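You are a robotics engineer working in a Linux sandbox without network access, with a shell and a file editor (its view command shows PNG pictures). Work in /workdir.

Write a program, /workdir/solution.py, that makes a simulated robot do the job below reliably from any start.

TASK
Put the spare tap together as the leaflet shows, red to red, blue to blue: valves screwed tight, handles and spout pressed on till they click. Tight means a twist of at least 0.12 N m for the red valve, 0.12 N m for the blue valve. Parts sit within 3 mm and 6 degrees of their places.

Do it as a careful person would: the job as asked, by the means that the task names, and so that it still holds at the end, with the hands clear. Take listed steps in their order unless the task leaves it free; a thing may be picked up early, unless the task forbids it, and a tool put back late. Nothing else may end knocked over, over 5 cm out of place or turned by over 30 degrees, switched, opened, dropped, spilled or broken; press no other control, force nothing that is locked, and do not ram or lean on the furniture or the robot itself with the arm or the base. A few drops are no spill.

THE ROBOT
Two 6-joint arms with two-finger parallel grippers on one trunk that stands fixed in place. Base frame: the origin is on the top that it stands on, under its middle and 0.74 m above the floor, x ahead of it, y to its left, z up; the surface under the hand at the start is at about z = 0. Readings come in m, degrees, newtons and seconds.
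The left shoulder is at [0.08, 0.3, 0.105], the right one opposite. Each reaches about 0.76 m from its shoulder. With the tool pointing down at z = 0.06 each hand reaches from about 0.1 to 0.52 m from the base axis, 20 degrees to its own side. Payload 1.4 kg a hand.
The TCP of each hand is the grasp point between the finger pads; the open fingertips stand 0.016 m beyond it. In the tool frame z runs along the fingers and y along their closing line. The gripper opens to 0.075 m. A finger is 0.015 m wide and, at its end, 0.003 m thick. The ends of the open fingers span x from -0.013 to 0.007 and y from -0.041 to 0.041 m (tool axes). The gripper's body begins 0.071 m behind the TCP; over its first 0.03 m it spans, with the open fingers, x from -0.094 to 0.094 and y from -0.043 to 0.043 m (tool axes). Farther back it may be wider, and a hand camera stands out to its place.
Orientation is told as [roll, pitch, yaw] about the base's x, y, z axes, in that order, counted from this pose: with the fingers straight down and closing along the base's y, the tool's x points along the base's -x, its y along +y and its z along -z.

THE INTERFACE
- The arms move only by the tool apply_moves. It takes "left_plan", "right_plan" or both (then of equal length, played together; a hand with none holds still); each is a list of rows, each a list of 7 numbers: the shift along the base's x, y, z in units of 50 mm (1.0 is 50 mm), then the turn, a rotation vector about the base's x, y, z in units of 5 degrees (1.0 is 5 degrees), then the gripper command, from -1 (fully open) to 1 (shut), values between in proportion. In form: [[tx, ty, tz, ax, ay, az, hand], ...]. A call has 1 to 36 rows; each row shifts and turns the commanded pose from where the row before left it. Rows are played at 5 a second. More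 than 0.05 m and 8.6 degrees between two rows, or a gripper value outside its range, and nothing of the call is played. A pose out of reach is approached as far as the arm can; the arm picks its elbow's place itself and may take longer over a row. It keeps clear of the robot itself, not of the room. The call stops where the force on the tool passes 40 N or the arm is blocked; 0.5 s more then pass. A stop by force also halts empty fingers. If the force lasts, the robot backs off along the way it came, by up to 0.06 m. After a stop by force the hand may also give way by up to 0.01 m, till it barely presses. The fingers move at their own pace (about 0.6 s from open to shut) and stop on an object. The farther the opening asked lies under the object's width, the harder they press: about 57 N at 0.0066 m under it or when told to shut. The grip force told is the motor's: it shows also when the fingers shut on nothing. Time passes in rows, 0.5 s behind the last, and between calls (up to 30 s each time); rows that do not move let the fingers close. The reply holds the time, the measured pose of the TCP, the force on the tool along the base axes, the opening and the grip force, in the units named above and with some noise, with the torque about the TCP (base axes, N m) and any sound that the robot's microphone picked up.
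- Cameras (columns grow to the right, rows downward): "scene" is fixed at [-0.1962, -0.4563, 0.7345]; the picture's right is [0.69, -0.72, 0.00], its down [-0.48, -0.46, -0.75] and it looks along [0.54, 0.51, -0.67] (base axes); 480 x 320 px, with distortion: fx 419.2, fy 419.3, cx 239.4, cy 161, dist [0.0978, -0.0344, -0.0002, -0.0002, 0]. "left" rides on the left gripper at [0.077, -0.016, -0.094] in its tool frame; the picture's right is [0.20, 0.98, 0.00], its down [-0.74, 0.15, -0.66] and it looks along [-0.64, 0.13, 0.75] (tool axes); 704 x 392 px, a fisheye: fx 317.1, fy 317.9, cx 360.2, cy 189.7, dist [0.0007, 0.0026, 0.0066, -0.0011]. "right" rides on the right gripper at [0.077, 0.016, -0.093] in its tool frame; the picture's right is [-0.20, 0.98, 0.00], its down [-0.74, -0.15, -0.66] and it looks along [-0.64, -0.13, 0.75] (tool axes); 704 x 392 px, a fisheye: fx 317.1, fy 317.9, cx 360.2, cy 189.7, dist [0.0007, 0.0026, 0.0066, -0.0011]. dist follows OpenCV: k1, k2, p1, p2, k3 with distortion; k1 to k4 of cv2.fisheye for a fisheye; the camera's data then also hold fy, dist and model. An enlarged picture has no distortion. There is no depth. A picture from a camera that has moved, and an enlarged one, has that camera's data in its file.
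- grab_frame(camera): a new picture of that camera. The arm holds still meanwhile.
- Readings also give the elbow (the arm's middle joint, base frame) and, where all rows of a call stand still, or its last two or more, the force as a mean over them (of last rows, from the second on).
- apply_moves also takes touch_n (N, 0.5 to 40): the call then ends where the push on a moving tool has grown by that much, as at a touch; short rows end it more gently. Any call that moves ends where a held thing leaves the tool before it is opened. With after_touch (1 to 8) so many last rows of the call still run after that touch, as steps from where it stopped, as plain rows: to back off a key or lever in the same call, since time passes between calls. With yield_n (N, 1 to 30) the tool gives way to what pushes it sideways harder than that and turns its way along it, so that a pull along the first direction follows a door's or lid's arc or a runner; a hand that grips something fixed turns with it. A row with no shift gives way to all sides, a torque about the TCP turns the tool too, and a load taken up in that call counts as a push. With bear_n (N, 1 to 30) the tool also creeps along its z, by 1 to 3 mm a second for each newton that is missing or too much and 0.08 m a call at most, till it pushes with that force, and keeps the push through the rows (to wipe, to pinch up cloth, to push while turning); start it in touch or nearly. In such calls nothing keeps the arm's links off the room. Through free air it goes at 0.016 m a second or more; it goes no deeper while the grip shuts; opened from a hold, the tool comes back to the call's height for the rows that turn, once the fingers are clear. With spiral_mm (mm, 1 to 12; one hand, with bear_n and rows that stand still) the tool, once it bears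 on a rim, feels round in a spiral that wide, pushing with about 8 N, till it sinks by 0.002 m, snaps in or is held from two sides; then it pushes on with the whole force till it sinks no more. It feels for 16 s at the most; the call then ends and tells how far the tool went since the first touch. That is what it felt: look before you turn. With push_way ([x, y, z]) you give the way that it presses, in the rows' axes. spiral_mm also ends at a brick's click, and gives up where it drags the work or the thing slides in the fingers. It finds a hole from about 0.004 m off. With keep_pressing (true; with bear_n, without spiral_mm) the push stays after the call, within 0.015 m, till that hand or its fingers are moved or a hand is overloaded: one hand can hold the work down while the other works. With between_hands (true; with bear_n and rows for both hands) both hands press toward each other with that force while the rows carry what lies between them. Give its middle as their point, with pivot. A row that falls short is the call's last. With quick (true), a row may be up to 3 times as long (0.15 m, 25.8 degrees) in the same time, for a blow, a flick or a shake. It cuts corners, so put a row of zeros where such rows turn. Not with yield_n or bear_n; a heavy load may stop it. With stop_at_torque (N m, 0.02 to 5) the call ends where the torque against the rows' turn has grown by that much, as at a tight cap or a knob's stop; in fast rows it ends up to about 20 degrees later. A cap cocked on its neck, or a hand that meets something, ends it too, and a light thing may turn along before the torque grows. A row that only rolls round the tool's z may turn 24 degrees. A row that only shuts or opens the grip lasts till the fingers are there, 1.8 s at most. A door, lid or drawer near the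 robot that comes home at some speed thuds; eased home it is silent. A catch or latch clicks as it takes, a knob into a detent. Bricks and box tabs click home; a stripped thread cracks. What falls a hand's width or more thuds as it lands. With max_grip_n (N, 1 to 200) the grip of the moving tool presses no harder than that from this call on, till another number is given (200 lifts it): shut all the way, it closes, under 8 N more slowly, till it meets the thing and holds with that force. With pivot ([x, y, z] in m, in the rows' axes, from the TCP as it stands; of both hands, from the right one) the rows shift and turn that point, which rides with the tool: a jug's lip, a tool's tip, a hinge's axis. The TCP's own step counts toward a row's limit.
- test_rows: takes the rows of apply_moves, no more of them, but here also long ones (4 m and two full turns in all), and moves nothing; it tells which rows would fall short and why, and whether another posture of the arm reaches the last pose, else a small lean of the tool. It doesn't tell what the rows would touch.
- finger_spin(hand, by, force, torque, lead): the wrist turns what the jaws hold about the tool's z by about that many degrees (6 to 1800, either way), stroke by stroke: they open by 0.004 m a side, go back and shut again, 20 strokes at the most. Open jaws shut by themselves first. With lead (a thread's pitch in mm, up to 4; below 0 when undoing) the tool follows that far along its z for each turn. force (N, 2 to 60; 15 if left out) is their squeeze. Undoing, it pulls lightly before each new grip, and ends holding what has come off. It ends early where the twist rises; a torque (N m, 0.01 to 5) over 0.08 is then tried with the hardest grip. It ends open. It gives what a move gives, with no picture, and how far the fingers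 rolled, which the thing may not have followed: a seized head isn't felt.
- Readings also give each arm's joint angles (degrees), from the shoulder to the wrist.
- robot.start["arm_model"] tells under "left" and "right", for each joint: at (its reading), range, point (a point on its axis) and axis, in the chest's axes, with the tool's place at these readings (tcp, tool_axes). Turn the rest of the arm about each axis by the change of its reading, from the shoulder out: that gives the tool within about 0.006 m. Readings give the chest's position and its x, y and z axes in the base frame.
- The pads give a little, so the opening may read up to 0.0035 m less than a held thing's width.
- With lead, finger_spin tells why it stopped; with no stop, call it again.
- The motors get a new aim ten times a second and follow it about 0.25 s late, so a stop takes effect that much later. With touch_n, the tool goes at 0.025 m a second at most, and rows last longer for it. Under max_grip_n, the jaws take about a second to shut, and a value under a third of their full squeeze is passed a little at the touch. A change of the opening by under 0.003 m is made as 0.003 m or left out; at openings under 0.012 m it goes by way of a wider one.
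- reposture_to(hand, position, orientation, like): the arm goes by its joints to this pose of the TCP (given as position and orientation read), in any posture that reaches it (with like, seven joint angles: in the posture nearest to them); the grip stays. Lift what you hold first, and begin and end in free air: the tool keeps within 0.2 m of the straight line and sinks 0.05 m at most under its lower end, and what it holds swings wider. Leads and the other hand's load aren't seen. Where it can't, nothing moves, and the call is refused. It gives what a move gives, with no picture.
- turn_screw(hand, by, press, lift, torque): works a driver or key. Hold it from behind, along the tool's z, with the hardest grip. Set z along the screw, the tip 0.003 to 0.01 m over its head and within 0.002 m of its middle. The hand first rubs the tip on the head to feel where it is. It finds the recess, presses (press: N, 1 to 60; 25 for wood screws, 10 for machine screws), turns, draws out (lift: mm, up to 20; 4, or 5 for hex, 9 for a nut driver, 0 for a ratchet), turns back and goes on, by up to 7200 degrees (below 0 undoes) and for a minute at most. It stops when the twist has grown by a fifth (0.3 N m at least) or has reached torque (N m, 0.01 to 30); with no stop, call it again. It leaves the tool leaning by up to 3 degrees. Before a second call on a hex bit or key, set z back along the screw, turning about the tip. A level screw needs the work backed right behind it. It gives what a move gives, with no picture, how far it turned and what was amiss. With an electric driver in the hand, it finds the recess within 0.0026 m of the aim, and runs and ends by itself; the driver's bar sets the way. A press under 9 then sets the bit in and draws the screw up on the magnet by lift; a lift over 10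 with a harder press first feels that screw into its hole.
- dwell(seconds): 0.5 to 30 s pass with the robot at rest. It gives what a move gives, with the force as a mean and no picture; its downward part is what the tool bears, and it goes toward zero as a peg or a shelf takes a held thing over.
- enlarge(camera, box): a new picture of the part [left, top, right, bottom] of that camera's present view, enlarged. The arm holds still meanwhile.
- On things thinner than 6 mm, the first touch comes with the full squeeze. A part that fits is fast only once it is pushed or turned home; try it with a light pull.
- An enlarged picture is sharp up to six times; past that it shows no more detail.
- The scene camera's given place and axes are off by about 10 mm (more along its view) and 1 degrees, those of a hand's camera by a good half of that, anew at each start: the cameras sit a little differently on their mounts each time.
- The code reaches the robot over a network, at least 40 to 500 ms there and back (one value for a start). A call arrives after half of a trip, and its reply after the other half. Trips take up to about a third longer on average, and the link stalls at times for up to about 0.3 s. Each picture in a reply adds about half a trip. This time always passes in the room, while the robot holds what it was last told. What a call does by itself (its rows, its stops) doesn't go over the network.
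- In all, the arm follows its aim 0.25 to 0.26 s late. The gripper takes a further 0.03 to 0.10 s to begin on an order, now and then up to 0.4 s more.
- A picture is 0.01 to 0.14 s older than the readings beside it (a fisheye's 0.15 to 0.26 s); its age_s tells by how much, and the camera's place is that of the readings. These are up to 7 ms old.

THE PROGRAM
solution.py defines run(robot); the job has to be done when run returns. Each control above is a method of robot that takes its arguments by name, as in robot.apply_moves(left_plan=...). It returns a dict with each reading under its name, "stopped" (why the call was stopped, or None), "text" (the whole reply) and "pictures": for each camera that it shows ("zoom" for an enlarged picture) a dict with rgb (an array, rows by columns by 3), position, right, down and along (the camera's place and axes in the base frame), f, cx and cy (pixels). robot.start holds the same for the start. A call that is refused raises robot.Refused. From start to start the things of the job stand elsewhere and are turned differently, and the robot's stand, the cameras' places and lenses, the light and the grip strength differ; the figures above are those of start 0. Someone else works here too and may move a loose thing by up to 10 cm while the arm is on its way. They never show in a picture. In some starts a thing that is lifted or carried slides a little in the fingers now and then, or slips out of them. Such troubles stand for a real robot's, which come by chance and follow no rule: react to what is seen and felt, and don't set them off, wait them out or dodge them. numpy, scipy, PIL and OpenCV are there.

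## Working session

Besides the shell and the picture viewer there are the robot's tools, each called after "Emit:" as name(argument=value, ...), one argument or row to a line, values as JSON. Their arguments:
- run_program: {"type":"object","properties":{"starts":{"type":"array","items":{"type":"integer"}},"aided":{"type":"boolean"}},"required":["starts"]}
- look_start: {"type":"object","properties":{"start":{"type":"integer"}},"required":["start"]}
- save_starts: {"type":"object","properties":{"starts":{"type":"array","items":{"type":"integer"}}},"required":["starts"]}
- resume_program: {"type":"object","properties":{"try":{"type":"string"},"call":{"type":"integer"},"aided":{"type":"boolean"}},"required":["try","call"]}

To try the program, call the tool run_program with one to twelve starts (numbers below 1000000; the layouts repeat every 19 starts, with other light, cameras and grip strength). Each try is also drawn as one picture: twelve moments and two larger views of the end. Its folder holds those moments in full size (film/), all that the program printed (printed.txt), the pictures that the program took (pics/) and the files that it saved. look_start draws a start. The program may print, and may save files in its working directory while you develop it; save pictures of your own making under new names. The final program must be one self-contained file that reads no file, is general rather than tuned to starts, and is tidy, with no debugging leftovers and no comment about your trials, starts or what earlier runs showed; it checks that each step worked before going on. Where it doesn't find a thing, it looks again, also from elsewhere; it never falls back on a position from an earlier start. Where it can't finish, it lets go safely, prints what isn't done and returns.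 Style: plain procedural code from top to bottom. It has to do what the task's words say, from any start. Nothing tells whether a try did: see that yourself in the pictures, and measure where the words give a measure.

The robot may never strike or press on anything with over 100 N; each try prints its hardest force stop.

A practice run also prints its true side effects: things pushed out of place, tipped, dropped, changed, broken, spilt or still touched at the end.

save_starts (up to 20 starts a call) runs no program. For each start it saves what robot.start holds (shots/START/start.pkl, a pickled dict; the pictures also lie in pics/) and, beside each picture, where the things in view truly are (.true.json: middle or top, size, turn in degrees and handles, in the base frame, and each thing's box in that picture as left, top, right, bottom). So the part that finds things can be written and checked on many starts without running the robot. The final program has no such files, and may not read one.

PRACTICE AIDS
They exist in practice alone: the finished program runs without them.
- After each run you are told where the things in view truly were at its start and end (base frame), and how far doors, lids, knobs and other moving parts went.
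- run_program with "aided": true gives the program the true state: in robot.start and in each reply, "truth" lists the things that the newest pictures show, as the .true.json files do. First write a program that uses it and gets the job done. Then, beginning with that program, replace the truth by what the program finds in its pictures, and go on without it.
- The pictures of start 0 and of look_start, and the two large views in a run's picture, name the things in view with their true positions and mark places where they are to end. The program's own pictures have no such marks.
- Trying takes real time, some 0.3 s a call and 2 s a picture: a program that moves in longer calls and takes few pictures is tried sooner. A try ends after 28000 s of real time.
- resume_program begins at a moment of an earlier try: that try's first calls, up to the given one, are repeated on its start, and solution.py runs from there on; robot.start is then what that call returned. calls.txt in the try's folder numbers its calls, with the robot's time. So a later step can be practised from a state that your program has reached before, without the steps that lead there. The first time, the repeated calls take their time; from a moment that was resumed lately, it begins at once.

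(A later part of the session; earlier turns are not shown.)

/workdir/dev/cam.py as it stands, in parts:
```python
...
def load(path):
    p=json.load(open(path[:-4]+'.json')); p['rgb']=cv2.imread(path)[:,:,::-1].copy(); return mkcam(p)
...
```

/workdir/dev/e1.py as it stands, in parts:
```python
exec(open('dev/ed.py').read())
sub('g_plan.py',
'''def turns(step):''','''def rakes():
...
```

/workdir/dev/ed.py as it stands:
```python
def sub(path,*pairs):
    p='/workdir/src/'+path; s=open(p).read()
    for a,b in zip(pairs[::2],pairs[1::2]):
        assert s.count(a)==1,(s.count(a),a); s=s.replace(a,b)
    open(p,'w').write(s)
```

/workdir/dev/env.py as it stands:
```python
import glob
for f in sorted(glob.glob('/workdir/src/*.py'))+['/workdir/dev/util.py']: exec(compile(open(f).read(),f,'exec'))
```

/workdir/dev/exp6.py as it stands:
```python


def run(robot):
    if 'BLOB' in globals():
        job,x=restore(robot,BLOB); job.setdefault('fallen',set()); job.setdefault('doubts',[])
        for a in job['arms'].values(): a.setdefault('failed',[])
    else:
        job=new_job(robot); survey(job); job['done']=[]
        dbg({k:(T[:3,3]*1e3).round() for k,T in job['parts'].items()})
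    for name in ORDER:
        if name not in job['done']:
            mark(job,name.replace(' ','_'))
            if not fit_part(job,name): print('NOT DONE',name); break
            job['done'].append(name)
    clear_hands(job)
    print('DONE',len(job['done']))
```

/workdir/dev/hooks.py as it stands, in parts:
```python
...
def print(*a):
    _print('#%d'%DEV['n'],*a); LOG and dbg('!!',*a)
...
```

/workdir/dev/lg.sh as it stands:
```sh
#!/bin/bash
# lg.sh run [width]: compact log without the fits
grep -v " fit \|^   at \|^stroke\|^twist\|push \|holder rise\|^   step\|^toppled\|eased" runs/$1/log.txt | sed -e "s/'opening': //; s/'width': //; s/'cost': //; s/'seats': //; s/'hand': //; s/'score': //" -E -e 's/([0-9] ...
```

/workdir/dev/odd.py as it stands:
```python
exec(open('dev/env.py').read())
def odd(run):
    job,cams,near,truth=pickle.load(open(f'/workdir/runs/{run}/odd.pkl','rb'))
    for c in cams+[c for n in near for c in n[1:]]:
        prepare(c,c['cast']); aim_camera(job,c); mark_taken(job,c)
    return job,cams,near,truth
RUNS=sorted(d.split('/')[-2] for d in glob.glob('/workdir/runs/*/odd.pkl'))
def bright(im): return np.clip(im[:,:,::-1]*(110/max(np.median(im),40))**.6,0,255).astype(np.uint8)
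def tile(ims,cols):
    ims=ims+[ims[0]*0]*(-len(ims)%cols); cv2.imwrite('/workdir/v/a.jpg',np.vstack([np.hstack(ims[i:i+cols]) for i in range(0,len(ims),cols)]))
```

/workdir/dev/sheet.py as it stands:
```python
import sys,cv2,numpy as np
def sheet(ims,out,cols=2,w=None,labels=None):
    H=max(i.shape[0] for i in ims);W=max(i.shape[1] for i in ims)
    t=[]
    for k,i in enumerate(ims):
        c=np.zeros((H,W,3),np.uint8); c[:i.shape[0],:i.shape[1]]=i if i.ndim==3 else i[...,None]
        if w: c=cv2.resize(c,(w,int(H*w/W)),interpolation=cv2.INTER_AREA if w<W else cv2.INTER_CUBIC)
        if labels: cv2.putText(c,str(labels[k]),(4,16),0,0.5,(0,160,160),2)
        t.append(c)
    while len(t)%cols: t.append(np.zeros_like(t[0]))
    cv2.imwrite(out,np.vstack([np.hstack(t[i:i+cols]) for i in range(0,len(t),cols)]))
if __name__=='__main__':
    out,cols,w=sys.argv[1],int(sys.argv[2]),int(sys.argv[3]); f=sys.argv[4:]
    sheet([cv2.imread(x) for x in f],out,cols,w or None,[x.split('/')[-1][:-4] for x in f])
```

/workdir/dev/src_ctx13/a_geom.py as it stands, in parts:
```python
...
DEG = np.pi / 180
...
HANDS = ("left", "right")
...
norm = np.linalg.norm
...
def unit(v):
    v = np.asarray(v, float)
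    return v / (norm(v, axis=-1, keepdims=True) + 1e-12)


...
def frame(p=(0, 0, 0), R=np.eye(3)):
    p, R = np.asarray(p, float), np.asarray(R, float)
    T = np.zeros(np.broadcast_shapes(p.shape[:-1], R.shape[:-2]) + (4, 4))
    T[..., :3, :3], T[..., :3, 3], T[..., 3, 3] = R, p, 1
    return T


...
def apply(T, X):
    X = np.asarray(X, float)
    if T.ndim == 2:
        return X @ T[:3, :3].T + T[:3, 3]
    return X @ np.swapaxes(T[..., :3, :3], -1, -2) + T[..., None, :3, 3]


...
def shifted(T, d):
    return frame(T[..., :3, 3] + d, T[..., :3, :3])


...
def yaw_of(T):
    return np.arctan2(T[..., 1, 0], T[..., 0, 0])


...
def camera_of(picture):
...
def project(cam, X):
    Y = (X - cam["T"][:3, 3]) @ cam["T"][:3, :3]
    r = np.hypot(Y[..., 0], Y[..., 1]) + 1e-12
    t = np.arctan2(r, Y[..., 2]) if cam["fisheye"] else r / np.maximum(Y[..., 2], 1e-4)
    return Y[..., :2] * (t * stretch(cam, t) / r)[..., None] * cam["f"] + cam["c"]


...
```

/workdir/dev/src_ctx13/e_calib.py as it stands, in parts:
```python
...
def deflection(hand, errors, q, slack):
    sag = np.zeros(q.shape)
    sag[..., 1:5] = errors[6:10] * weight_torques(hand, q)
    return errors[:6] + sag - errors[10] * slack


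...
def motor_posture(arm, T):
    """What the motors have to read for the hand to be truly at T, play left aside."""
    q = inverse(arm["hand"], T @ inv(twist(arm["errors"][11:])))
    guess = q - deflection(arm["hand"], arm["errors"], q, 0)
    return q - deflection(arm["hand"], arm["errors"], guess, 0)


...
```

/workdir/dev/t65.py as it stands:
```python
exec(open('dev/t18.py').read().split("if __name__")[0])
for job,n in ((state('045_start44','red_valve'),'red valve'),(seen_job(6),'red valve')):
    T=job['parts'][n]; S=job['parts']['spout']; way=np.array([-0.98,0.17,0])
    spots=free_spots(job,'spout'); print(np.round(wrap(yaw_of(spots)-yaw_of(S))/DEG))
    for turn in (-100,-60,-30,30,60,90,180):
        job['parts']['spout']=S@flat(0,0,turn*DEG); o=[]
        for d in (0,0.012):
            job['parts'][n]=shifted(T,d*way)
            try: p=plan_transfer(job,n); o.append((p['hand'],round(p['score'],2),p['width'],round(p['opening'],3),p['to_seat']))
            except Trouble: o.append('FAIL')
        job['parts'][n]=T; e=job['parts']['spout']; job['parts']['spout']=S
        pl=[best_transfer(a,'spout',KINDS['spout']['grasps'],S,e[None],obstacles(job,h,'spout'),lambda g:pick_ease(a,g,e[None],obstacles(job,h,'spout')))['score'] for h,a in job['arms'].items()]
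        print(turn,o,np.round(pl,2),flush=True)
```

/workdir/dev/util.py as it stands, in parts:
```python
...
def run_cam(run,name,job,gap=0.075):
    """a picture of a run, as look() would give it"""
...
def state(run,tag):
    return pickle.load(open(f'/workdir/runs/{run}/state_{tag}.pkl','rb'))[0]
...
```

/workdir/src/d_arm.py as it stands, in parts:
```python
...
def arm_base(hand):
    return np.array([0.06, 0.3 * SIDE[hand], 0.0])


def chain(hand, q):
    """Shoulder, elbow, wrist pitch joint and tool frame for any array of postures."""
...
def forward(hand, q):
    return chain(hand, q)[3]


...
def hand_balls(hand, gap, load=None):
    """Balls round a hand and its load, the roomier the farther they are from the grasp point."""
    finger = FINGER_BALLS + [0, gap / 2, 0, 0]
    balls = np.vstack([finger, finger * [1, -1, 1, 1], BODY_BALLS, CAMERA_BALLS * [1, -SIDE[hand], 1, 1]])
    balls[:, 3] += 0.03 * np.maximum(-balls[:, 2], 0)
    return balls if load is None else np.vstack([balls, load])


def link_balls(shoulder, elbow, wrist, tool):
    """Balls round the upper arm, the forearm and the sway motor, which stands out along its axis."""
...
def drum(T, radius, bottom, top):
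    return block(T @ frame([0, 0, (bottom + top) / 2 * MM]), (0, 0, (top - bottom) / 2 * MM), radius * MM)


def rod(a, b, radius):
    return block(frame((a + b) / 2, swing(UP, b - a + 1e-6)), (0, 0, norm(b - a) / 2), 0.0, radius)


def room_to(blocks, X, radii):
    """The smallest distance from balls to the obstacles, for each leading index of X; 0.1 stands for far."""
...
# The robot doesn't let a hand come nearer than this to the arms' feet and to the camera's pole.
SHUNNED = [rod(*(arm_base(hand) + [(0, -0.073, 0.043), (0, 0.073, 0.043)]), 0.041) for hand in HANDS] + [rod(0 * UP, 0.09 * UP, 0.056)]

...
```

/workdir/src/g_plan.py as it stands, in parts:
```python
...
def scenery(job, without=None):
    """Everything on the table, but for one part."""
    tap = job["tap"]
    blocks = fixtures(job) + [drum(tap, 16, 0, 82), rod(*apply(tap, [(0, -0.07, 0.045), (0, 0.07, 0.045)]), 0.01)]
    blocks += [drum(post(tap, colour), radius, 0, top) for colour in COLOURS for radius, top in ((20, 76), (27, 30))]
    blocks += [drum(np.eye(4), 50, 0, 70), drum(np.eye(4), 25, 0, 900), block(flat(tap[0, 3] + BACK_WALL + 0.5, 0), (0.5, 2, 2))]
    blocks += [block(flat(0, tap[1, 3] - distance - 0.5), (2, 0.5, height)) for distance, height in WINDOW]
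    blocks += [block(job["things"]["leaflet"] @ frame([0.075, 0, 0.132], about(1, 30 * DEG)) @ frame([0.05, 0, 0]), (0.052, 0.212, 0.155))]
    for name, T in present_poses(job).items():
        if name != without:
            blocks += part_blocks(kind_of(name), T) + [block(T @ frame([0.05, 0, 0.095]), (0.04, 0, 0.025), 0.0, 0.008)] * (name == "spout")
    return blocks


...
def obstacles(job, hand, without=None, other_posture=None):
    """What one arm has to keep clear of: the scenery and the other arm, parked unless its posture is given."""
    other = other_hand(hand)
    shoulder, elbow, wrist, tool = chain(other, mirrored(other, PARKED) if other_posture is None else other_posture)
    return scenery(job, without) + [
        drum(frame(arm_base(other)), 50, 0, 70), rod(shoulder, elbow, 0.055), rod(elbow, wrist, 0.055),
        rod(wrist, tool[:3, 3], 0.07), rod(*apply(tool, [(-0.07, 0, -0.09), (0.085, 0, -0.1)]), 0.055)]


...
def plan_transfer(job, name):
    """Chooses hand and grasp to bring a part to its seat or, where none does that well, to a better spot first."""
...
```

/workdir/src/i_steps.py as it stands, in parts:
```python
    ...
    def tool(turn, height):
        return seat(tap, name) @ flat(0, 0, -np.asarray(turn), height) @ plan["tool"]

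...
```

```bash
cd /workdir; cat > dev/t76.py <<'E'
exec(open('dev/odd.py').read())
job=state('052_start44','spout'); arm=job['arms']['left']; print(arm['errors'][:6]/DEG, job['arms']['right']['errors'][:6]/DEG, job['arms']['right']['q']/DEG,job['parts']['spout'][:3,3],yaw_of(job['parts']['spout'])/DEG)
so,eo,wo,to=chain('right',job['arms']['right']['q']); print(so,eo,wo,to[:3,3])
for q in ([-85.61,27.72,66.27,74.51,18.22,69.69],[-84.41,31.57,60.9,82.62,22.41,95.11],[-84.14,31.27,63.62,79.56,22.25,99.19],[-84.64,30.72,62.9,70.5,17.5,71.21],[-84.65,30.67,62.08,67.64,19.85,80.56],[-82.98,44.14,40.59,74.29,18.46,73.79],[-85.37,33.27,68.61,73.75,23.03,101.59]):
    q=np.array(q)*DEG
    for nm,qq in (('nom',q),('true',q+deflection('left',arm['errors'],q,0))):
        s,e,w,T=chain('left',qq); L,r=link_balls(s,e,w,T); b=hand_balls('left',0.046); X=np.vstack([L,apply(T,b[:,:3])]); r=np.r_[r,b[:,3]]
        o=[]
        for name,bl in (('pole',[drum(np.eye(4),25,0,900)]),('upper',[rod(so,eo,0.055)]),('fore',[rod(eo,wo,0.055)])):
            d=room_to(bl,X[:,None],r[:,None]); o.append('%s %.0f (%d %s)'%(name,d.min()*1e3,d.argmin(),X[d.argmin()].round(2)))
        print(nm,*o)
E
python3 dev/t76.py; grep -l "leant" runs/*/log.txt; grep -h "other arm" runs/*/log.txt | wc -l; grep -l "other arm" runs/*/log.txt; ls runs/052_start44/film
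```

```text
[ 1.54 -0.85  0.17  1.83  0.81 -2.3 ] [ 2.15 -0.68 -1.04 -1.17 -1.06  0.19] [-58.14 -38.09 103.25  81.68  24.3  110.84] [ 0.22 -0.12  0.03] -92.71537178115484
[ 0.07 -0.32  0.1 ] [-0.02 -0.18  0.31] [ 0.09 -0.35  0.47] [ 0.25 -0.4   0.3 ]
nom pole 16 (8 [0.08 0.01 0.36]) upper 17 (12 [ 0.1  -0.16  0.32]) fore 12 (12 [ 0.1  -0.16  0.32])
true pole 24 (8 [0.09 0.01 0.36]) upper 28 (12 [ 0.11 -0.16  0.31]) fore 26 (12 [ 0.11 -0.16  0.31])
nom pole 23 (7 [0.09 0.04 0.35]) upper 23 (12 [ 0.11 -0.17  0.31]) fore 21 (12 [ 0.11 -0.17  0.31])
true pole 29 (7 [0.09 0.04 0.35]) upper 34 (12 [ 0.12 -0.17  0.3 ]) fore 36 (12 [ 0.12 -0.17  0.3 ])
nom pole 24 (7 [0.09 0.04 0.35]) upper 23 (12 [ 0.11 -0.17  0.3 ]) fore 25 (12 [ 0.11 -0.17  0.3 ])
true pole 30 (7 [0.09 0.04 0.34]) upper 34 (12 [ 0.12 -0.17  0.29]) fore 40 (12 [ 0.12 -0.17  0.29])
nom pole 21 (8 [ 0.09 -0.    0.36]) upper 23 (12 [ 0.1  -0.18  0.32]) fore 14 (12 [ 0.1  -0.18  0.32])
true pole 29 (7 [0.09 0.05 0.35]) upper 33 (12 [ 0.12 -0.18  0.31]) fore 29 (12 [ 0.12 -0.18  0.31])
nom pole 21 (8 [ 0.09 -0.    0.36]) upper 25 (63 [ 0.11 -0.19  0.23]) fore 11 (12 [ 0.11 -0.18  0.33])
true pole 29 (7 [0.09 0.05 0.35]) upper 35 (12 [ 0.12 -0.18  0.32]) fore 26 (12 [ 0.12 -0.18  0.32])
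nom pole 24 (7 [0.1  0.   0.33]) upper 19 (64 [ 0.11 -0.2   0.24]) fore 18 (12 [ 0.12 -0.22  0.33])
true pole 32 (7 [0.1  0.   0.32]) upper 33 (64 [ 0.12 -0.2   0.23]) fore 34 (11 [ 0.13 -0.18  0.34])
nom pole 16 (7 [0.08 0.04 0.33]) upper 5 (12 [ 0.1  -0.18  0.26]) fore 22 (11 [ 0.1  -0.15  0.3 ])
true pole 22 (7 [0.09 0.04 0.33]) upper 17 (12 [ 0.11 -0.18  0.26]) fore 35 (11 [ 0.11 -0.15  0.29])
runs/024_start1/log.txt
runs/026_start18/log.txt
runs/032_start16/log.txt
runs/052_start44/log.txt
20
runs/025_start6/log.txt
runs/042_start41/log.txt
runs/045_start44/log.txt
runs/052_start44/log.txt
00_21s.png
01_75s.png
02_134s.png
03_200s.png
04_297s.png
05_424s.png
06_661s.png
07_912s.png
08_1194s.png
09_1396s.png
10_1642s.png
11_1889s.png
```

```bash
cd /workdir; grep -h -B1 -A1 "leant" runs/024_start1/log.txt runs/026_start18/log.txt runs/032_start16/log.txt | cut -c1-330; grep -h "other arm" runs/025_start6/log.txt runs/042_start41/log.txt runs/045_start44/log.txt | cut -c1-250; python3 dev/sheet.py v/a.jpg 2 700 runs/052_start44/film/07_912s.png runs/052_start44/film/08_1194s.png runs/052_start44/film/09_1396s.png runs/052_start44/film/10_1642s.png
```

```text
blue valve {'opening': 0.044, 'width': 0.022, 'cost': 0.20979803849251305, 'seats': True, 'score': 1.772163913120872, 'hand': 'right', 'to_seat': True} [-0.94  0.   -0.34] [ 0.24 -0.04  0.06]
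   #217 right {} F [2.3, -2.4, 2.7] gap 0.0437 | the right forearm leant on something, up to 16 N
   #218 right {} F [2.5, -1.0, 2.9] gap 0.0437 | the right forearm leant on something, up to 20 N
   d062 fit valve q=0.68 n=245 moved [ 3.1  4.7  2.3 -0.7 -1.4  1.3]
   d063 fit valve q=0.65 n=587 moved [-1.6 -0.9  0.7 -0.1  1.7  0.4]
   #221 right {} F [0.1, 1.3, 1.3] gap 0.0436 | the right forearm leant on something, up to 16 N
   d064 fit valve q=0.33 n=258 moved [  1.5 -13.5  -1.6 -12.7  -1.   -6.4]
--
   d021 fit handle q=0.57 n=511 moved [-1.6 -0.6  1.1  0.3 -0.8  4.1]
   #63 left {} F [1.1, -0.7, 0.0] gap 0.0269 | the left forearm leant on something, up to 12 N stops so far: 1 stopped in row 24 (left hand): the arm was blocked (forearm on something outside)
!! red handle the left arm was stopped on its way: stopped in row 24 (left hand): the arm was blocked (forearm on something outside); the commanded pose is now the measured one
--
   #85 right {} F [1.8, 9.7, 5.8] gap 0.0742 | stops so far: 1
   #86 right {} F [0.6, -0.3, -1.2] gap 0.075 | the right forearm leant on something, up to 14 N stops so far: 1
   #87 right {} F [-0.3, 0.3, -0.4] gap 0.075 | the right forearm leant on something, up to 13 N stops so far: 1
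   d030 fit valve q=0.70 n=197 moved [ 3.3  0.9  4.7 -2.6 -3.7 27.9]
--
   d136 fit valve q=0.67 n=513 moved [-0.3 -0.3 -0.8  2.   3.8 -3.7]
   #308 left {} F [0.4, -0.3, 0.1] gap 0.0182 | the left forearm leant on something, up to 17 N
   #309 left {} F [1.0, 0.6, 0.7] gap 0.0749 | the left forearm leant on something, up to 12 N
!! tossed red valve 20 True
   #310 left {} F [1.1, 1.1, 0.4] gap 0.0749 | left hand out of reach, approached as far as the arm can: row 1 (row 1: the arm would meet the robot's body; short by 0.005 m and 0.0 degrees) the left forearm leant on something, up to 11 N
== mark tossed_red_valve call 310 t 754.5
   #41 left {} F [0.0, 3.5, -1.1] gap 0.0749 | left hand out of reach, approached as far as the arm can: row 17 (row 17: the arm would meet the other arm; short by 0.012 m and 3.0 degrees)
   #42 left {} F [-0.1, -1.9, 0.6] gap 0.0749 | left hand out of reach, approached as far as the arm can: row 1 (row 1: the arm would meet the other arm; short by 0.013 m and 4.0 degrees)
   #905 left {} F [1.1, -1.6, 1.0] gap 0.0328 | left hand out of reach, approached as far as the arm can: row 9 (row 9: the arm would meet the other arm; short by 0.004 m and 2.0 degrees)
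   #42 left {} F [1.2, -0.7, 1.0] gap 0.075 | left hand out of reach, approached as far as the arm can: row 34 (row 34: the arm would meet the other arm; short by 0.003 m and 2.0 degrees)
   #43 left {} F [0.6, 0.4, 0.3] gap 0.075 | left hand out of reach, approached as far as the arm can: row 1 (row 1: the arm would meet the other arm; short by 0.004 m and 2.0 degrees)
   #44 left {} F [-0.2, 0.0, 0.4] gap 0.075 | left hand out of reach, approached as far as the arm can: row 1 (row 1: the arm would meet the other arm; short by 0.005 m and 2.0 degrees)
```

View /workdir/v/a.jpg

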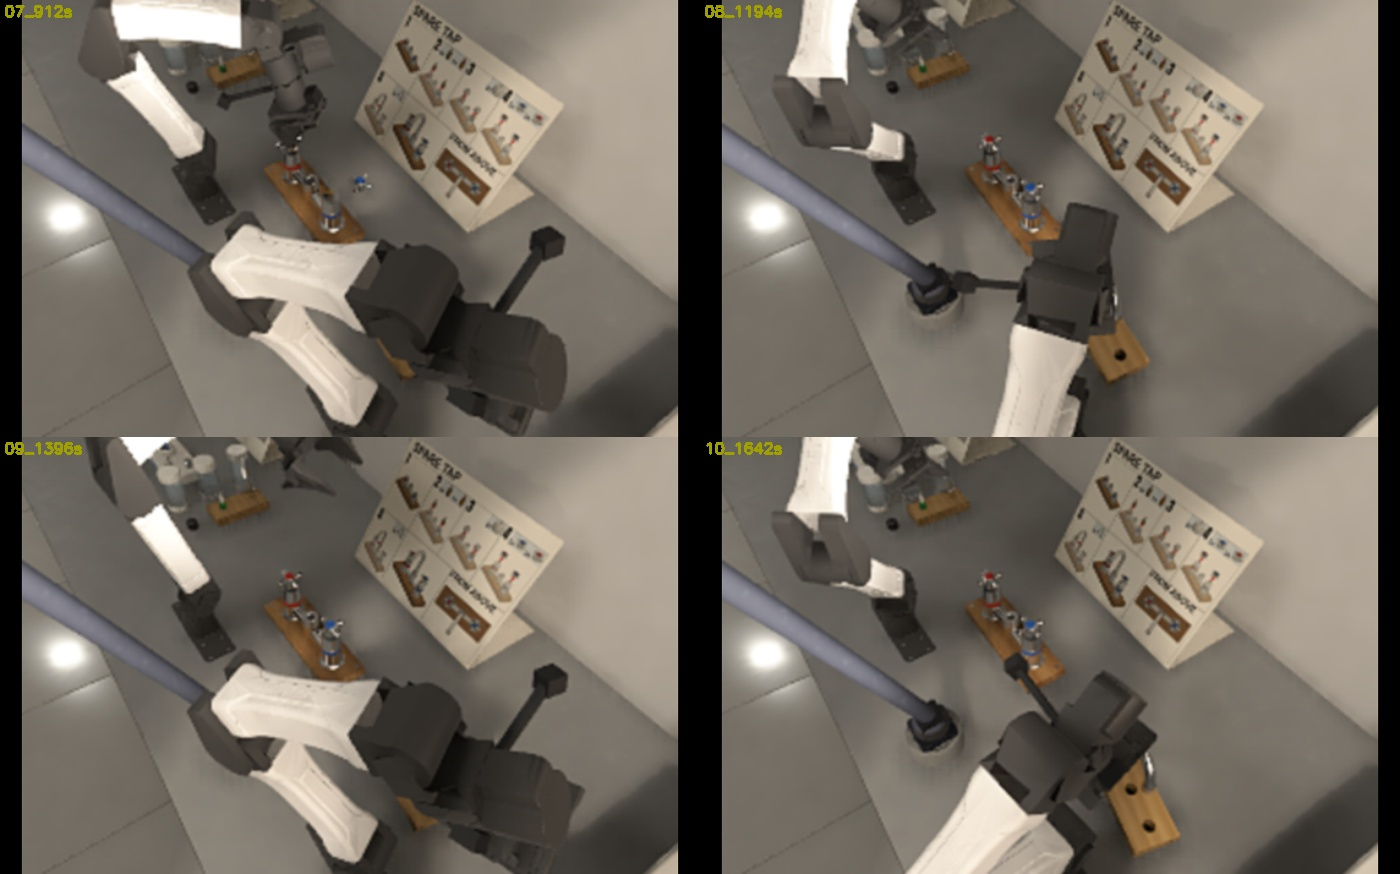

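```bash
cd /workdir; cat > dev/t77.py <<'E'
exec(open('dev/odd.py').read())
import json
job=state('052_start44','spout')
ims=[]; fs=sorted(glob.glob('runs/052_start44/pics/*_left.png')+glob.glob('runs/052_start44/pics/*_right.png'))
line=np.linspace([0,0,0],[0,0,0.6],13)
for f in fs:
    n=f.split('/')[-1][:-4]
    if n.startswith('000'): continue
    j=json.load(open(f[:-4]+'.json')); P=np.array(j['position']); a=np.array(j['along'])
    d=unit(np.array([0,0,0.25])-P)@a
    if d>0.45 and len(ims)<4: 
        ims.append((d,n))
print(ims)
out=[]
for d,n in ims:
    j=json.load(open(f'runs/052_start44/pics/{n}.json')); j['rgb']=cv2.imread(f'runs/052_start44/pics/{n}.png')[:,:,::-1].copy(); cam=camera_of(j)
    im=bright(cam['rgb']).copy()
    for u in project(cam,line): cv2.circle(im,(int(u[0]),int(u[1])),2,(0,255,0),-1)
    out.append(im)
j=json.load(open('start0/pics/000_scene.json')); print(j)
im=cv2.imread('start0/pics/000_scene.png'); X=(line-j['position'])@np.array([j['right'],j['down'],j['along']]).T
for x in X: cv2.circle(im,(int(x[0]/x[2]*419+239),int(x[1]/x[2]*419+161)),2,(0,255,0),-1)
out=out[:3]+[cv2.resize(im,(704,392))]
tile(out,2)
E
python3 dev/t77.py
```

```text
[(0.4511305298670371, '033_left'), (0.5694581115545426, '117_left'), (0.5652664112224937, '132_right'), (0.639420680214103, '429_left')]
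{'position': [-0.1962, -0.4563, 0.7345], 'right': [0.6893, -0.7245, 0.0], 'down': [-0.4823, -0.4589, -0.7462], 'along': [0.5406, 0.5143, -0.6657], 'f': 419.2, 'cx': 239.4, 'cy': 161.0, 'fy': 419.3, 'dist': [0.0978, -0.0344, -0.0002, -0.0002, 0], 'model': 'radial', 'age_s': 0.124}
```

View /workdir/v/a.jpg

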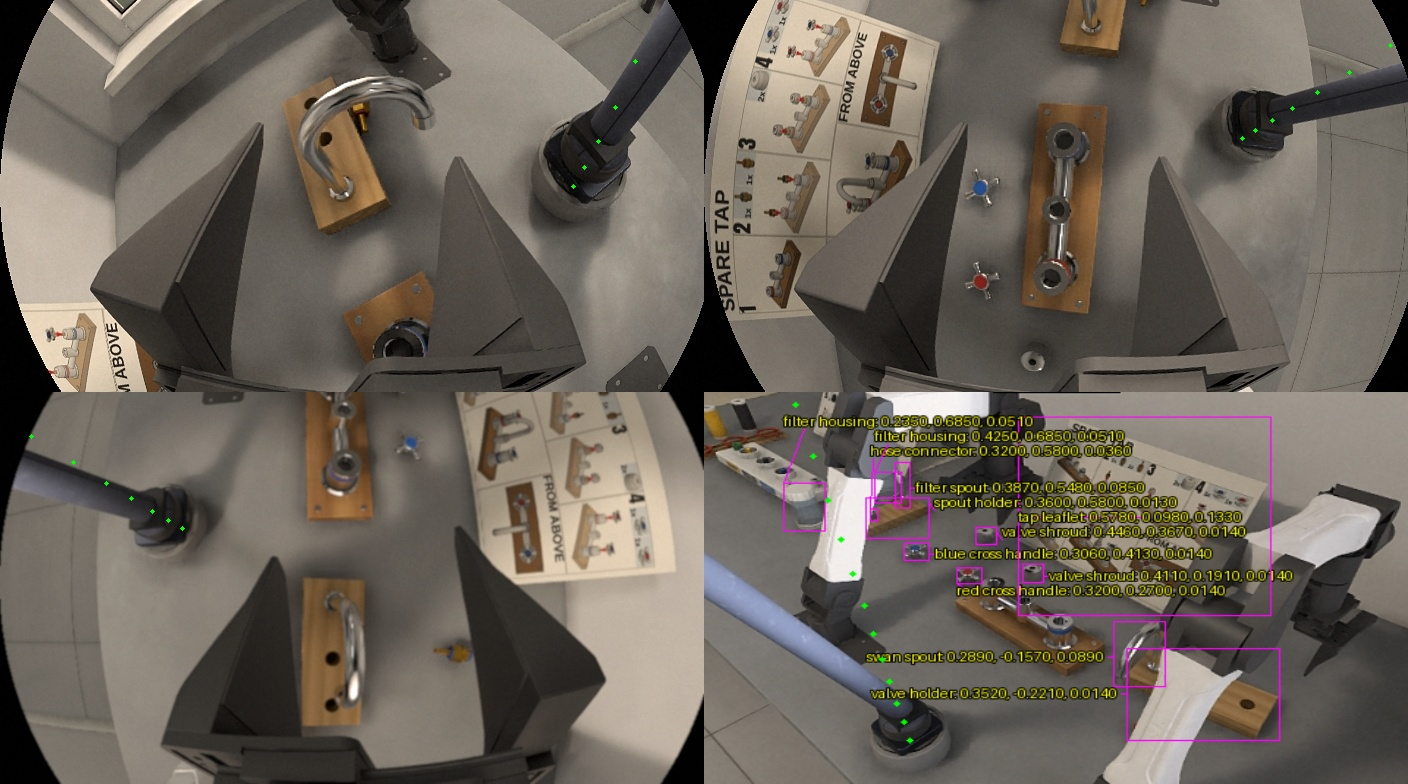

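```bash
cd /workdir; cat > dev/t78.py <<'E'
exec(open('dev/odd.py').read())
import json
from scipy.optimize import least_squares
def cam(f):
    j=json.load(open(f+'.json')); j['rgb']=cv2.imread(f+'.png')[:,:,::-1].copy(); return j
obs=[(camera_of(cam('runs/052_start44/pics/'+n)),np.array(uv,float)) for n,uv in (('033_left',[(683,32),(640,85),(615,115)]),('117_left',[(696,85),(636,98),(596,107)]),('132_right',[(5,80),(70,104),(120,120)]))]
j=cam('start0/pics/000_scene'); sc=np.array([(4,191),(96,258),(160,305)])*[480/704,320/392]
def res(p):
    L=np.array([p[0],p[1],0.08])+np.linspace(0,0.7,200)[:,None]*[p[2],p[3],1]; r=[]
    for c,uv in obs:
        u=project(c,L); r+=list(norm(u[None]-uv[:,None],axis=-1).min(1))
    X=(L-j['position'])@np.array([j['right'],j['down'],j['along']]).T; u=X[:,:2]/X[:,2:]*419+[239,161]
    return np.r_[r,norm(u[None]-sc[:,None],axis=-1).min(1),p[:2]/0.005]
f=least_squares(res,[0,0,-0.3,0],diff_step=None,x_scale=[.01,.01,.1,.1],jac='3-point'); print(f.x,res(f.x).round())
from scipy.optimize import minimize
f=minimize(lambda p:(res(p)**2).sum(),[0.001,0.001,-0.3,0.05],method='Nelder-Mead'); print(f.x,res(f.x).round())
E
python3 dev/t78.py; grep -n "^49[3-6] " runs/052_start44/calls.txt; sed -n '/#494/,/#496/p' runs/052_start44/log.txt | cut -c1-900 | head -3
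```

```text
[-0.01 -0.01 -0.33  0.05] [13.  4.  1.  6.  6.  7.  2.  3.  1.  1.  1.  1. -2. -1.]
[-0.01 -0.01 -0.33  0.06] [13.  4.  1.  6.  6.  7.  2.  3.  1.  0.  1.  1. -2. -1.]
493:493 1035.0 s apply_moves
494:494 1040.3 s apply_moves
495:495 1041.1 s apply_moves
496:496 1046.5 s apply_moves
   #494 left {} F [1.9, 0.9, 0.7] gap 0.046 | left hand out of reach, approached as far as the arm can: row 24 (row 24: the arm would meet the other arm; short by 0.004 m and 2.0 degrees) the left forearm leant on something, up to 8 N
travel missed [-85.61  27.72  66.27  74.51  18.22  69.69] [-85.37  33.27  68.61  73.75  23.03 101.59] [array([-68.5 ,   1.92,  87.48,  52.24, -13.48, -88.05]), array([-75.42,  13.93,  73.73,  61.83,   1.78,  -9.63]), array([-85.78,  27.43,  66.81,  74.05,  17.7 ,  66.54]), array([-86.18,  30.38,  67.62,  74.42,  21.04,  85.35]), array([-85.37,  33.27,  68.61,  73.75,  23.03, 101.59])] [85.7, 27.8, 0.0, 66.3, 74.5, 108.3, -69.7]
   #495 left {} F [-0.2, 1.7, 0.9] gap 0.046 | left hand out of reach, approached as far as the arm can: row 1 (row 1: the arm would meet the other arm; short by 0.003 m and 2.0 degrees) the left forearm leant on something, up to 6 N
```

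```bash
cd /workdir; ls -l --time-style=full-iso runs/052_start44/pics | awk '{print $7,$9}' | sed -n '2p;100p;200p;300p;400p;500p;600p' ; ls -l --time-style=full-iso runs/052_start44/ | awk '{print $7,$9}' | sed -n '2p;10p;100p;200p;$p'; ls runs/052_start44/pics | wc -l; ls runs/045_start43/pics | wc -l; tail -1 runs/045_start43/calls.txt; awk '{d=$2-p; p=$2; if(d>12) printf "%s:%s:%.0f ",$1,$4,d}' runs/052_start44/calls.txt; uptime
```

```text
00:00:00.000000000 024_right.json
00:00:00.000000000 185_left.json
00:00:00.000000000 412_left.json
00:00:00.000000000 538_left.json
00:00:00.000000000 658_left.json
00:00:00.000000000 779_right.json
00:00:00.000000000 calls.txt
10:35:41.043076397 d008_025_spout.jpg
10:48:45.356401218 d098_255_valve.jpg
10:58:27.295442172 d198_449_handle.jpg
11:00:15.929634727 state_spout.pkl
596
310
481 1002.1 s apply_moves
27:apply_moves:18 47:apply_moves:12 113:apply_moves:12 117:apply_moves:13  11:24:42 up 16:28,  0 users,  load average: 0.02, 0.07, 0.08
```

```bash
cd /workdir; python3 - <<'E'
exec(open('dev/ed.py').read())
sub('g_plan.py','''        drum(frame(arm_base(other)), 50, 0, 70), rod(shoulder, elbow, 0.055), rod(elbow, wrist, 0.055),
        rod(wrist, tool[:3, 3], 0.07), rod(*apply(tool, [(-0.07, 0, -0.09), (0.085, 0, -0.1)]), 0.055)]''',
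'''        drum(frame(arm_base(other)), 50, 0, 70), rod(shoulder, elbow, 0.06), rod((shoulder + elbow) / 2, elbow, 0.085),
        rod(elbow, wrist, 0.085), rod(wrist, tool[:3, 3], 0.08), rod(*apply(tool, [(-0.07, 0, -0.09), (0.085, 0, -0.1)]), 0.065)]''',
'drum(np.eye(4), 25, 0, 900)','drum(np.eye(4), 35, 0, 900)')
E
cat > dev/t79.py <<'E'
exec(open('dev/odd.py').read())
job=state('052_start44','spout')
for d in (0,-0.04,-0.09):
  j={**job,'parts':job['parts']|{'spout':shifted(job['parts']['spout'],[0,d,0])},'things':job['things']|{'holder':shifted(job['things']['holder'],[0,d,0])}}
  for it in range(3):
    p=plan_transfer(j,'spout'); print(d,p['score'],p['hand'],p['to_seat'],(motor_posture(job['arms'][p['hand']],p['start']@p['tool'])/DEG).round(),yaw_of(p['end'])/DEG)
    if p['to_seat']: break
    j['parts']['spout']=p['end']
E
python3 dev/t79.py; (timeout 560 python3 dev/t18.py 0 1 2 4 5 6 7 8 9 > v/a.txt 2>&1 &  timeout 560 python3 dev/t18.py 10 11 12 13 14 15 16 17 18 > v/b.txt 2>&1; wait); cat v/a.txt v/b.txt; python3 dev/t65.py;  dev/lg.sh 052_start44 200 | tail -22
```

```text
0 0.5831982687361104 left True [-82.  35.  73.  67.  18. 106.] -178.41388051658402
-0.04 0.5297829902755329 right False [  63.  -21.  140.   56.  -17. -103.] 177.3106898350333
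-0.04 1.5360484402059813 left True [ -61.   42.   61.   70.  -19. -105.] -178.41388051658402
-0.09 0.9603120267882326 right False [  53.  -34.  144.   63.  -16. -113.] -172.69416697814452
-0.09 1.2613177276009824 right True [  2.   3. 121.  77.  21.  43.] -178.41388051658402
0 R-70w22/44:0.9 | R+65w22/44:1.4 | L+0:1.5 | L+10:1.5 | L-10:1.9 | L-10:1.9 | R+20z54:1.9 1s
1 L+55w22/44:1.4 | R+70w7/15:0.4>R-65w22/44:1.9 | L+0:1.6 | L+20:1.1 | L-10:1.9 | L-10:1.9 | R+20z54:1.9 4s
2 L-70w22/44:1.6 | L+120w19/27:0.8>R+60w22/44:1.6 | L-10:1.4 | L+10:1.5 | L-10:1.9 | missing | L+20z69:0.8>L+25z39:1.1 5s
4 R-80w22/44:1.2 | R-130w19/33:0.9>R-65w22/44:1.9 | L+0:1.5 | L+10:1.5 | L-10:1.9 | L-10:1.9 | R+20z54:1.4>L+20z54:1.7 6s
5 R+70w22/44:1.0 | R-130w19/27:0.5>R-70w22/44:1.8 | L+10:1.5 | L+10:1.3 | L-10:1.9 | L-20:1.6 | R+20z54:1.9 5s
6 R-90w19/27:-2.8>R-65w22/44:1.9 | R+60w22/44:1.5 | L+0:1.6 | L+0:1.6 | L-10:1.9 | L-10:1.9 | L+20z54:1.9 3s
7 R+55w22/44:1.3 | L+55w22/44:1.7 | L+0:1.5 | L+10:1.3 | L-10:1.9 | R+0:1.8 | R+20z54:1.9 1s
8 R+55w22/36:1.1 | R+70w22/44:0.8 | R+10:1.5 | R+20:1.3 | R-10:1.7 | R-10:1.7 | R+20z54:1.6 1s
9 L+65w22/44:1.4 | R+65w22/44:1.4 | L+0:1.5 | L+0:1.6 | L-10:1.9 | L+0:1.9 | R+30z55:1.2 1s
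10 R-70w22/44:1.6 | R+55w19/27:0.1>R-65w22/44:1.9 | L-10:1.4 | L+0:1.6 | L-10:1.9 | L-10:1.9 | L+20z54:1.9 5s
11 L+55w22/44:1.8 | R-80w22/44:1.2 | L+0:1.6 | L+30:0.6 | L-10:1.9 | L-10:1.9 | L+20z54:1.9 5s
12 R-65w22/44:1.9 | L-120w22/44:1.4>R-65w22/44:1.9 | L+10:1.5 | L+10:1.5 | L-10:1.9 | L-10:1.9 | L+20z54:1.6 5s
13 R+55w22/44:1.8 | R-110w22/44:1.4>R-65w22/44:1.9 | R+0:1.6 | R+0:1.6 | R+0:1.2 | R-30:1.2 | R+20z54:1.9 5s
14 R+90w19/27:0.6>R-65w22/44:1.9 | L-130w19/27:-0.8>R-65w22/44:1.9 | L+10:1.5 | L+10:1.5 | L-10:1.9 | L-10:1.9 | R+20z54:1.3>L+20z54:1.7 8s
15 R+65w22/44:0.9 | R-120w19/41:1.1>R-65w22/44:1.9 | L+0:1.6 | L+0:1.6 | L+0:1.8 | L-10:1.7 | R+20z54:1.4>L+25z54:1.7 6s
16 L+80w19/41:1.3>L+55w22/44:1.8 | R+65w22/44:1.4 | L+0:1.5 | L+10:1.5 | L-10:1.9 | L-10:1.9 | L+20z54:1.9 6s
17 R-100w22/44:1.4>R-65w22/44:1.8 | R-65w22/44:1.9 | L-10:1.5 | L+10:1.5 | L-10:1.9 | L-10:1.8 | L+20z54:1.8 5s
18 R-120w22/44:1.4>R-70w22/44:1.7 | R-70w22/44:1.2 | L+0:1.5 | L+20:1.3 | L-10:1.9 | R+0:1.6 | R+20z54:1.9 3s
[   0.  -10.  -20.  -30.  -40.  -50.  -60.  -70.  -80.  -90. -100.    0.   10.   20.   30.   40.   50.   60.   70.   80.   90.  100.]
-100 [('left', -0.86, 0.007, 0.011, False), ('left', 0.69, 0.022, 0.03, True)] [-6.88  0.49]
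-60 [('left', -0.86, 0.007, 0.011, False), ('left', 0.69, 0.022, 0.03, True)] [-6.88  0.79]
-30 [('left', -2.24, 0.019, 0.027, False), ('right', -0.32, 0.019, 0.027, False)] [1.25 1.59]
30 [('right', -2.57, 0.019, 0.023, False), ('right', -0.72, 0.019, 0.027, False)] [-0.13  1.92]
60 [('right', -1.6, 0.007, 0.015, False), ('right', -0.4, 0.007, 0.015, False)] [-0.11  1.72]
90 [('left', -0.86, 0.007, 0.011, False), ('left', 0.68, 0.022, 0.036, True)] [-0.14  0.79]
180 [('left', -0.86, 0.007, 0.011, False), ('left', 0.69, 0.022, 0.03, True)] [-6.88 -6.88]
[   0.  -10.  -20.  -30.  -40.  -50.  -60.  -70.  -80.  -90. -100.    0.   10.   20.   30.   40.   50.   60.   70.   80.   90.  100.]
-100 [('left', -1.28, 0.007, 0.015, False), ('left', 0.44, 0.022, 0.036, True)] [-6.88  0.54]
-60 [('left', -1.28, 0.007, 0.015, False), ('left', 0.44, 0.022, 0.036, True)] [-6.88  0.79]
-30 [('left', -2.54, 0.019, 0.023, False), ('right', -0.69, 0.019, 0.023, False)] [-1.49  1.59]
30 [('right', -2.94, 0.019, 0.027, False), ('right', -1.04, 0.019, 0.023, False)] [-0.12  1.92]
60 [('right', -2.06, 0.007, 0.015, False), ('right', -0.44, 0.007, 0.015, False)] [-0.11  1.72]
90 [('left', -1.28, 0.007, 0.015, False), ('left', 0.44, 0.022, 0.036, True)] [-0.11  0.79]
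180 [('left', -1.28, 0.007, 0.015, False), ('left', 0.44, 0.022, 0.036, True)] [-6.88 -6.88]
spout {0.04, 0.01, 0.3, True, 0.90, 'left', 'to_seat': True} [ 0.5 0. -0.87] [0.23 0.13 0.08]
gap 0.01 0.01 [-0.8 0.3 -0.4]
== mark over_spout call 771 t 1716.1
miss [-2.01 -1.01 9.37 -0.97 -0.47 -0.57]
miss [-0.56 -0.03 -0.29 0.17 0.04 0.13]
== mark lined_spout call 778 t 1721.2
 #779 left {'bear_n': 4} F [-1.2, 2.3, 2.8] gap 0.01 | 
 sunk [ 0.38 1.38 -1.74 3.01 1.76 -0.7 ]
== mark on_spout call 790 t 1744.7
seat spout [-1.11 0.89 2.65 -1.17 3.09 2.91]
!! spout: it doesn't sit right yet
holder flat/toppled 0.74 0.0
holder flat/toppled 0.0 0.0
in socket? 0.60
score 1.92
spout {0.04, 0.01, 0.07, True, 1.92, 'left', 'to_seat': True} [ 0.34 0. -0.94] [0.23 0.13 0.08]
gap 0.01 0.01 [ 0. 1.3 -0.4]
 sunk [1.64 2.31 3.41 0.71 4.61 0.41]
 #848 left {} F [0.4, 3.8, 16.9] gap 0.01 | heard: snap
== mark on_spout call 851 t 1871.1
seat spout [-1.31 -1.51 0.03 -0.54 0.47 -0.26]
!! DONE 7
```

```bash
cd /workdir; sed -n '/mark lined_spout call 778/,/sit right/p' runs/052_start44/log.txt | cut -c1-200; sed -n '/^score 1.06/,/met something/p' runs/052_start44/log.txt | cut -c1-200; cat > dev/t80.py <<'E'
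exec(open('dev/odd.py').read())
job,fits=pickle.load(open('runs/052_start44/dev.pkl','rb'))
print(len(fits),fits[0].keys())
for f in fits[28:44]:
    c=f['cam']; print(c['hand'],(c['q']/DEG).round(),c['gap'],forward(c['hand'],c['q'])[:3,3],c['tool'][:3,3])
E
python3 dev/t80.py
```

```text
== mark lined_spout call 778 t 1721.2
   #779 left {'bear_n': 4} F [-1.2, 2.3, 2.8] gap 0.0173 | 
   at [ 0.39  4.    3.09  1.78 -0.17 -0.03]
   at [ 0.39  4.    3.09  1.78 -0.17 -0.03]
   d289 fit tap q=0.69 n=309 moved [-1.6 -0.1 -0.   0.4  0.5 -0.2]
   d290 fit spout q=0.46 n=162 moved [ 1.7 -2.6 -1.9 -0.2 -0.3 -0.2]
   d291 fit spout q=0.46 n=161 moved [ 2.5  1.4 -2.   0.3 -0.2 -0.1]
   d292 fit spout q=0.46 n=98 moved [-0.2 -0.4 -2.8 -1.4  0.6 -0.7]
   sunk [ 0.38  1.38 -1.74  3.01  1.76 -0.7 ]
   push 3 [-0.3  3.2  7.7]
   push 6 [-1.5  3.5 14.3]
   push 9 [-1.3  4.2 18.3]
   push 12 [-0.9  6.4 21.9]
   push 15 [-1.1  6.2 28. ]
   eased [0.2 1.3 8.4]
== mark on_spout call 790 t 1744.7
   d293 fit tap q=0.69 n=256 moved [-2.6 -1.8  1.8 -0.7  0.7 -0.4]
   d294 fit tap q=0.69 n=256 moved [-1.7 -1.2  1.5 -0.7  0.5 -0.4]
   d295 fit spout q=0.57 n=159 moved [-0.1  1.8  3.6 -1.5  3.1  2.5]
   d296 fit spout q=0.64 n=388 moved [-1.  -0.9 -1.   0.3  0.   0.4]
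seat spout [-1.11  0.89  2.65 -1.17  3.09  2.91]
!! spout: it doesn't sit right yet
score 1.0630330259864378
red valve {'opening': 0.036, 'width': 0.022, 'cost': 0.2330960239735863, 'seats': True, 'score': 1.0630330259864378, 'hand': 'left', 'to_seat': True} [ 0.91  0.   -0.42] [0.23 0.21 0.06]
   d045 fit valve q=0.77 n=205 moved [-1.3  1.1 -2.7  0.1  1.5  0.7]
   d046 fit valve q=0.74 n=644 moved [-1.  -0.1  1.  -0.2 -0.9  1. ]
   d047 fit valve q=0.79 n=218 moved [ 0.8  1.4 -1.3  0.1  0.6  0.7]
   d048 fit valve q=0.75 n=683 moved [-0.7 -0.2  0.8  0.  -0.5  0.9]
   #85 left {} F [-0.5, 0.9, -0.7] gap 0.036 | left hand out of reach, approached as far as the arm can: row 1 (row 1: the arm would meet the robot's body; short by 0.011 m and 0.0 degrees)
!! red valve: the left hand met something
150 dict_keys(['name', 'k', 'T', 'T0', 'axes', 'q', 'cam'])
left [-75. -42. 128.  83.  33. 112.] 0.075 [0.22 0.2  0.19] [0.22 0.22 0.19]
right [36. 44. 63. 65. 37. 89.] 0.075 [0.36 0.09 0.1 ] [0.36 0.1  0.1 ]
right [36. 44. 63. 65. 37. 89.] 0.075 [0.36 0.09 0.1 ] [0.36 0.1  0.1 ]
right [36. 44. 63. 65. 37. 89.] 0.075 [0.36 0.09 0.1 ] [0.36 0.1  0.1 ]
right [36. 44. 63. 65. 37. 89.] 0.075 [0.36 0.09 0.1 ] [0.36 0.1  0.1 ]
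right [36. 44. 63. 65. 37. 89.] 0.075 [0.36 0.09 0.1 ] [0.36 0.1  0.1 ]
right [36. 44. 63. 65. 37. 89.] 0.075 [0.36 0.09 0.1 ] [0.36 0.1  0.1 ]
left [ -33.   14.  100.   64.   10. -106.] 0.0559 [0.35 0.1  0.07] [0.34 0.11 0.07]
left [ -33.   14.  100.   64.   10. -106.] 0.0559 [0.35 0.1  0.07] [0.34 0.11 0.07]
left [ -32.   16.  103.   61.    9. -104.] 0.0559 [0.35 0.1  0.05] [0.35 0.12 0.04]
left [ -32.   16.  103.   61.    9. -104.] 0.0559 [0.35 0.1  0.05] [0.35 0.12 0.04]
left [ -31.   16.  101.   64.    9. -103.] 0.0262 [0.35 0.11 0.06] [0.35 0.12 0.06]
left [ -31.   16.  101.   64.    9. -103.] 0.0262 [0.35 0.11 0.06] [0.35 0.12 0.06]
left [-54.   4.  90.  71.  -0.  -7.] 0.0262 [0.23 0.05 0.17] [0.23 0.06 0.17]
left [-54.   4.  90.  71.  -0.  -7.] 0.0262 [0.23 0.05 0.17] [0.23 0.06 0.17]
left [-54.   4.  90.  71.  -0.  -7.] 0.0262 [0.23 0.05 0.17] [0.23 0.06 0.17]
```

```bash
cd /workdir; cat > dev/t80.py <<'E'
exec(open('dev/odd.py').read())
job=state('052_start44','blue_valve'); arm=job['arms']['left']
fs=[f.split('/')[-1][:-4] for f in sorted(glob.glob('runs/052_start44/pics/*_left.png'))]
for n in [f for f in fs if 80<int(f[:3])<125]:
    c=run_cam('052_start44',n,job,0.036); q=c['q']; s,e,w,T=chain('left',q); L,r=link_balls(s,e,w,T); b=hand_balls('left',0.036); X=np.vstack([L,apply(T,b[:,:3])]); r=np.r_[r,b[:,3]]
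    o=[]
    for name,bl in (('rfoot',SHUNNED[1:2] if HANDS[1]=='right' else SHUNNED[:1]),('trunk',SHUNNED[2:]),('rsh',[rod(np.array([.06,-.3,0]),np.array([.07,-.317,.105]),0.05)])):
        d=room_to(bl,X[:,None],r[:,None]); o.append('%s %.0f (%d %s)'%(name,d.min()*1e3,d.argmin()-13,X[d.argmin()].round(2)))
    print(n,(q/DEG).round(),T[:3,3].round(3),T[:3,2],T[:3,0],*o)
E
python3 dev/t80.py
```

```text
Traceback (most recent call last):
  File "/workdir/dev/t80.py", line 5, in <module>
    c=run_cam('052_start44',n,job,0.036); q=c['q']; s,e,w,T=chain('left',q); L,r=link_balls(s,e,w,T); b=hand_balls('left',0.036); X=np.vstack([L,apply(T,b[:,:3])]); r=np.r_[r,b[:,3]]
  File "/workdir/dev/util.py", line 91, in run_cam
    c0=camera_of(pic('000_'+hand)); tool0=frame([0.3985,0.2978*sg,0.1311],DOWN)
                 ~~~^^^^^^^^^^^^^
  File "/workdir/dev/util.py", line 88, in pic
    j=json.load(open(d+n+'.json')); j['rgb']=cv2.imread(d+n+'.png')[:,:,::-1].copy(); return j
                ~~~~^^^^^^^^^^^^^
FileNotFoundError: [Errno 2] No such file or directory: '/workdir/runs/052_start44/pics/000_left.json'
```

```bash
cd /workdir; cp runs/045_start44/pics/000_* runs/052_start44/pics/; python3 dev/t80.py
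```

```text
099_left [-77.  29.  85.  33. -18.  32.] [ 0.14 -0.19  0.07] [-0.18 -0.58 -0.79] [ 0.35  0.72 -0.6 ] rfoot 29 (22 [ 0.12 -0.2   0.06]) trunk 100 (-13 [0.06 0.28 0.1 ]) rsh 68 (41 [ 0.1  -0.2   0.17])
106_left [-78.  32.  84.  30. -18.  31.] [ 0.14 -0.2   0.06] [-0.19 -0.58 -0.79] [ 0.35  0.71 -0.61] rfoot 16 (25 [ 0.12 -0.21  0.05]) trunk 100 (-13 [0.06 0.28 0.1 ]) rsh 50 (41 [ 0.09 -0.22  0.15])
113_left [-10. -13.  93.  88.  43.  74.] [0.3 0.4 0.3] [ 0.28  0.64 -0.72] [-0.27  0.77  0.58] rfoot 100 (-13 [0.08 0.3  0.1 ]) trunk 100 (-13 [0.08 0.3  0.1 ]) rsh 100 (-13 [0.08 0.3  0.1 ])
115_left [   7.  -13.   88.   76.  -47. -102.] [0.34 0.18 0.35] [ 0.43 -0.68 -0.59] [-0.09 -0.69  0.72] rfoot 100 (-13 [0.08 0.3  0.1 ]) trunk 100 (-13 [0.08 0.3  0.1 ]) rsh 100 (-13 [0.08 0.3  0.1 ])
117_left [ -19.  -29.   97.   84.  -37. -107.] [0.2  0.11 0.33] [ 0.16 -0.69 -0.7 ] [-0.27 -0.71  0.65] rfoot 100 (-13 [0.08 0.29 0.1 ]) trunk 100 (-13 [0.08 0.29 0.1 ]) rsh 100 (-13 [0.08 0.29 0.1 ])
120_left [  23.  -34.   94.   87.  -37. -104.] [0.26 0.24 0.35] [ 0.63 -0.39 -0.67] [ 0.21 -0.75  0.63] rfoot 100 (-13 [0.08 0.31 0.1 ]) trunk 100 (-13 [0.08 0.31 0.1 ]) rsh 100 (-13 [0.08 0.31 0.1 ])
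122_left [  89.  -37.   91.   85.  -13. -110.] [0.14 0.48 0.35] [ 0.24  0.63 -0.73] [0.92 0.1  0.39] rfoot 100 (-13 [0.06 0.32 0.1 ]) trunk 100 (-13 [0.06 0.32 0.1 ]) rsh 100 (-13 [0.06 0.32 0.1 ])
124_left [  61.  -37.  100.   86.  -26. -108.] [0.24 0.39 0.31] [ 0.61  0.2  -0.77] [ 0.77 -0.37  0.52] rfoot 100 (-13 [0.07 0.32 0.1 ]) trunk 100 (-13 [0.07 0.32 0.1 ]) rsh 100 (-13 [0.07 0.32 0.1 ])
```

```bash
cd /workdir; sed -i 's/]), 0.041) for hand in HANDS\]/]), 0.043) for hand in HANDS]/' src/d_arm.py; grep -n "SHUNNED =" src/d_arm.py; dev/build.sh dev/exp6.py
```

```text
123:SHUNNED = [rod(*(arm_base(hand) + [(0, -0.073, 0.043), (0, 0.073, 0.043)]), 0.043) for hand in HANDS] + [rod(0 * UP, 0.09 * UP, 0.056)]
```

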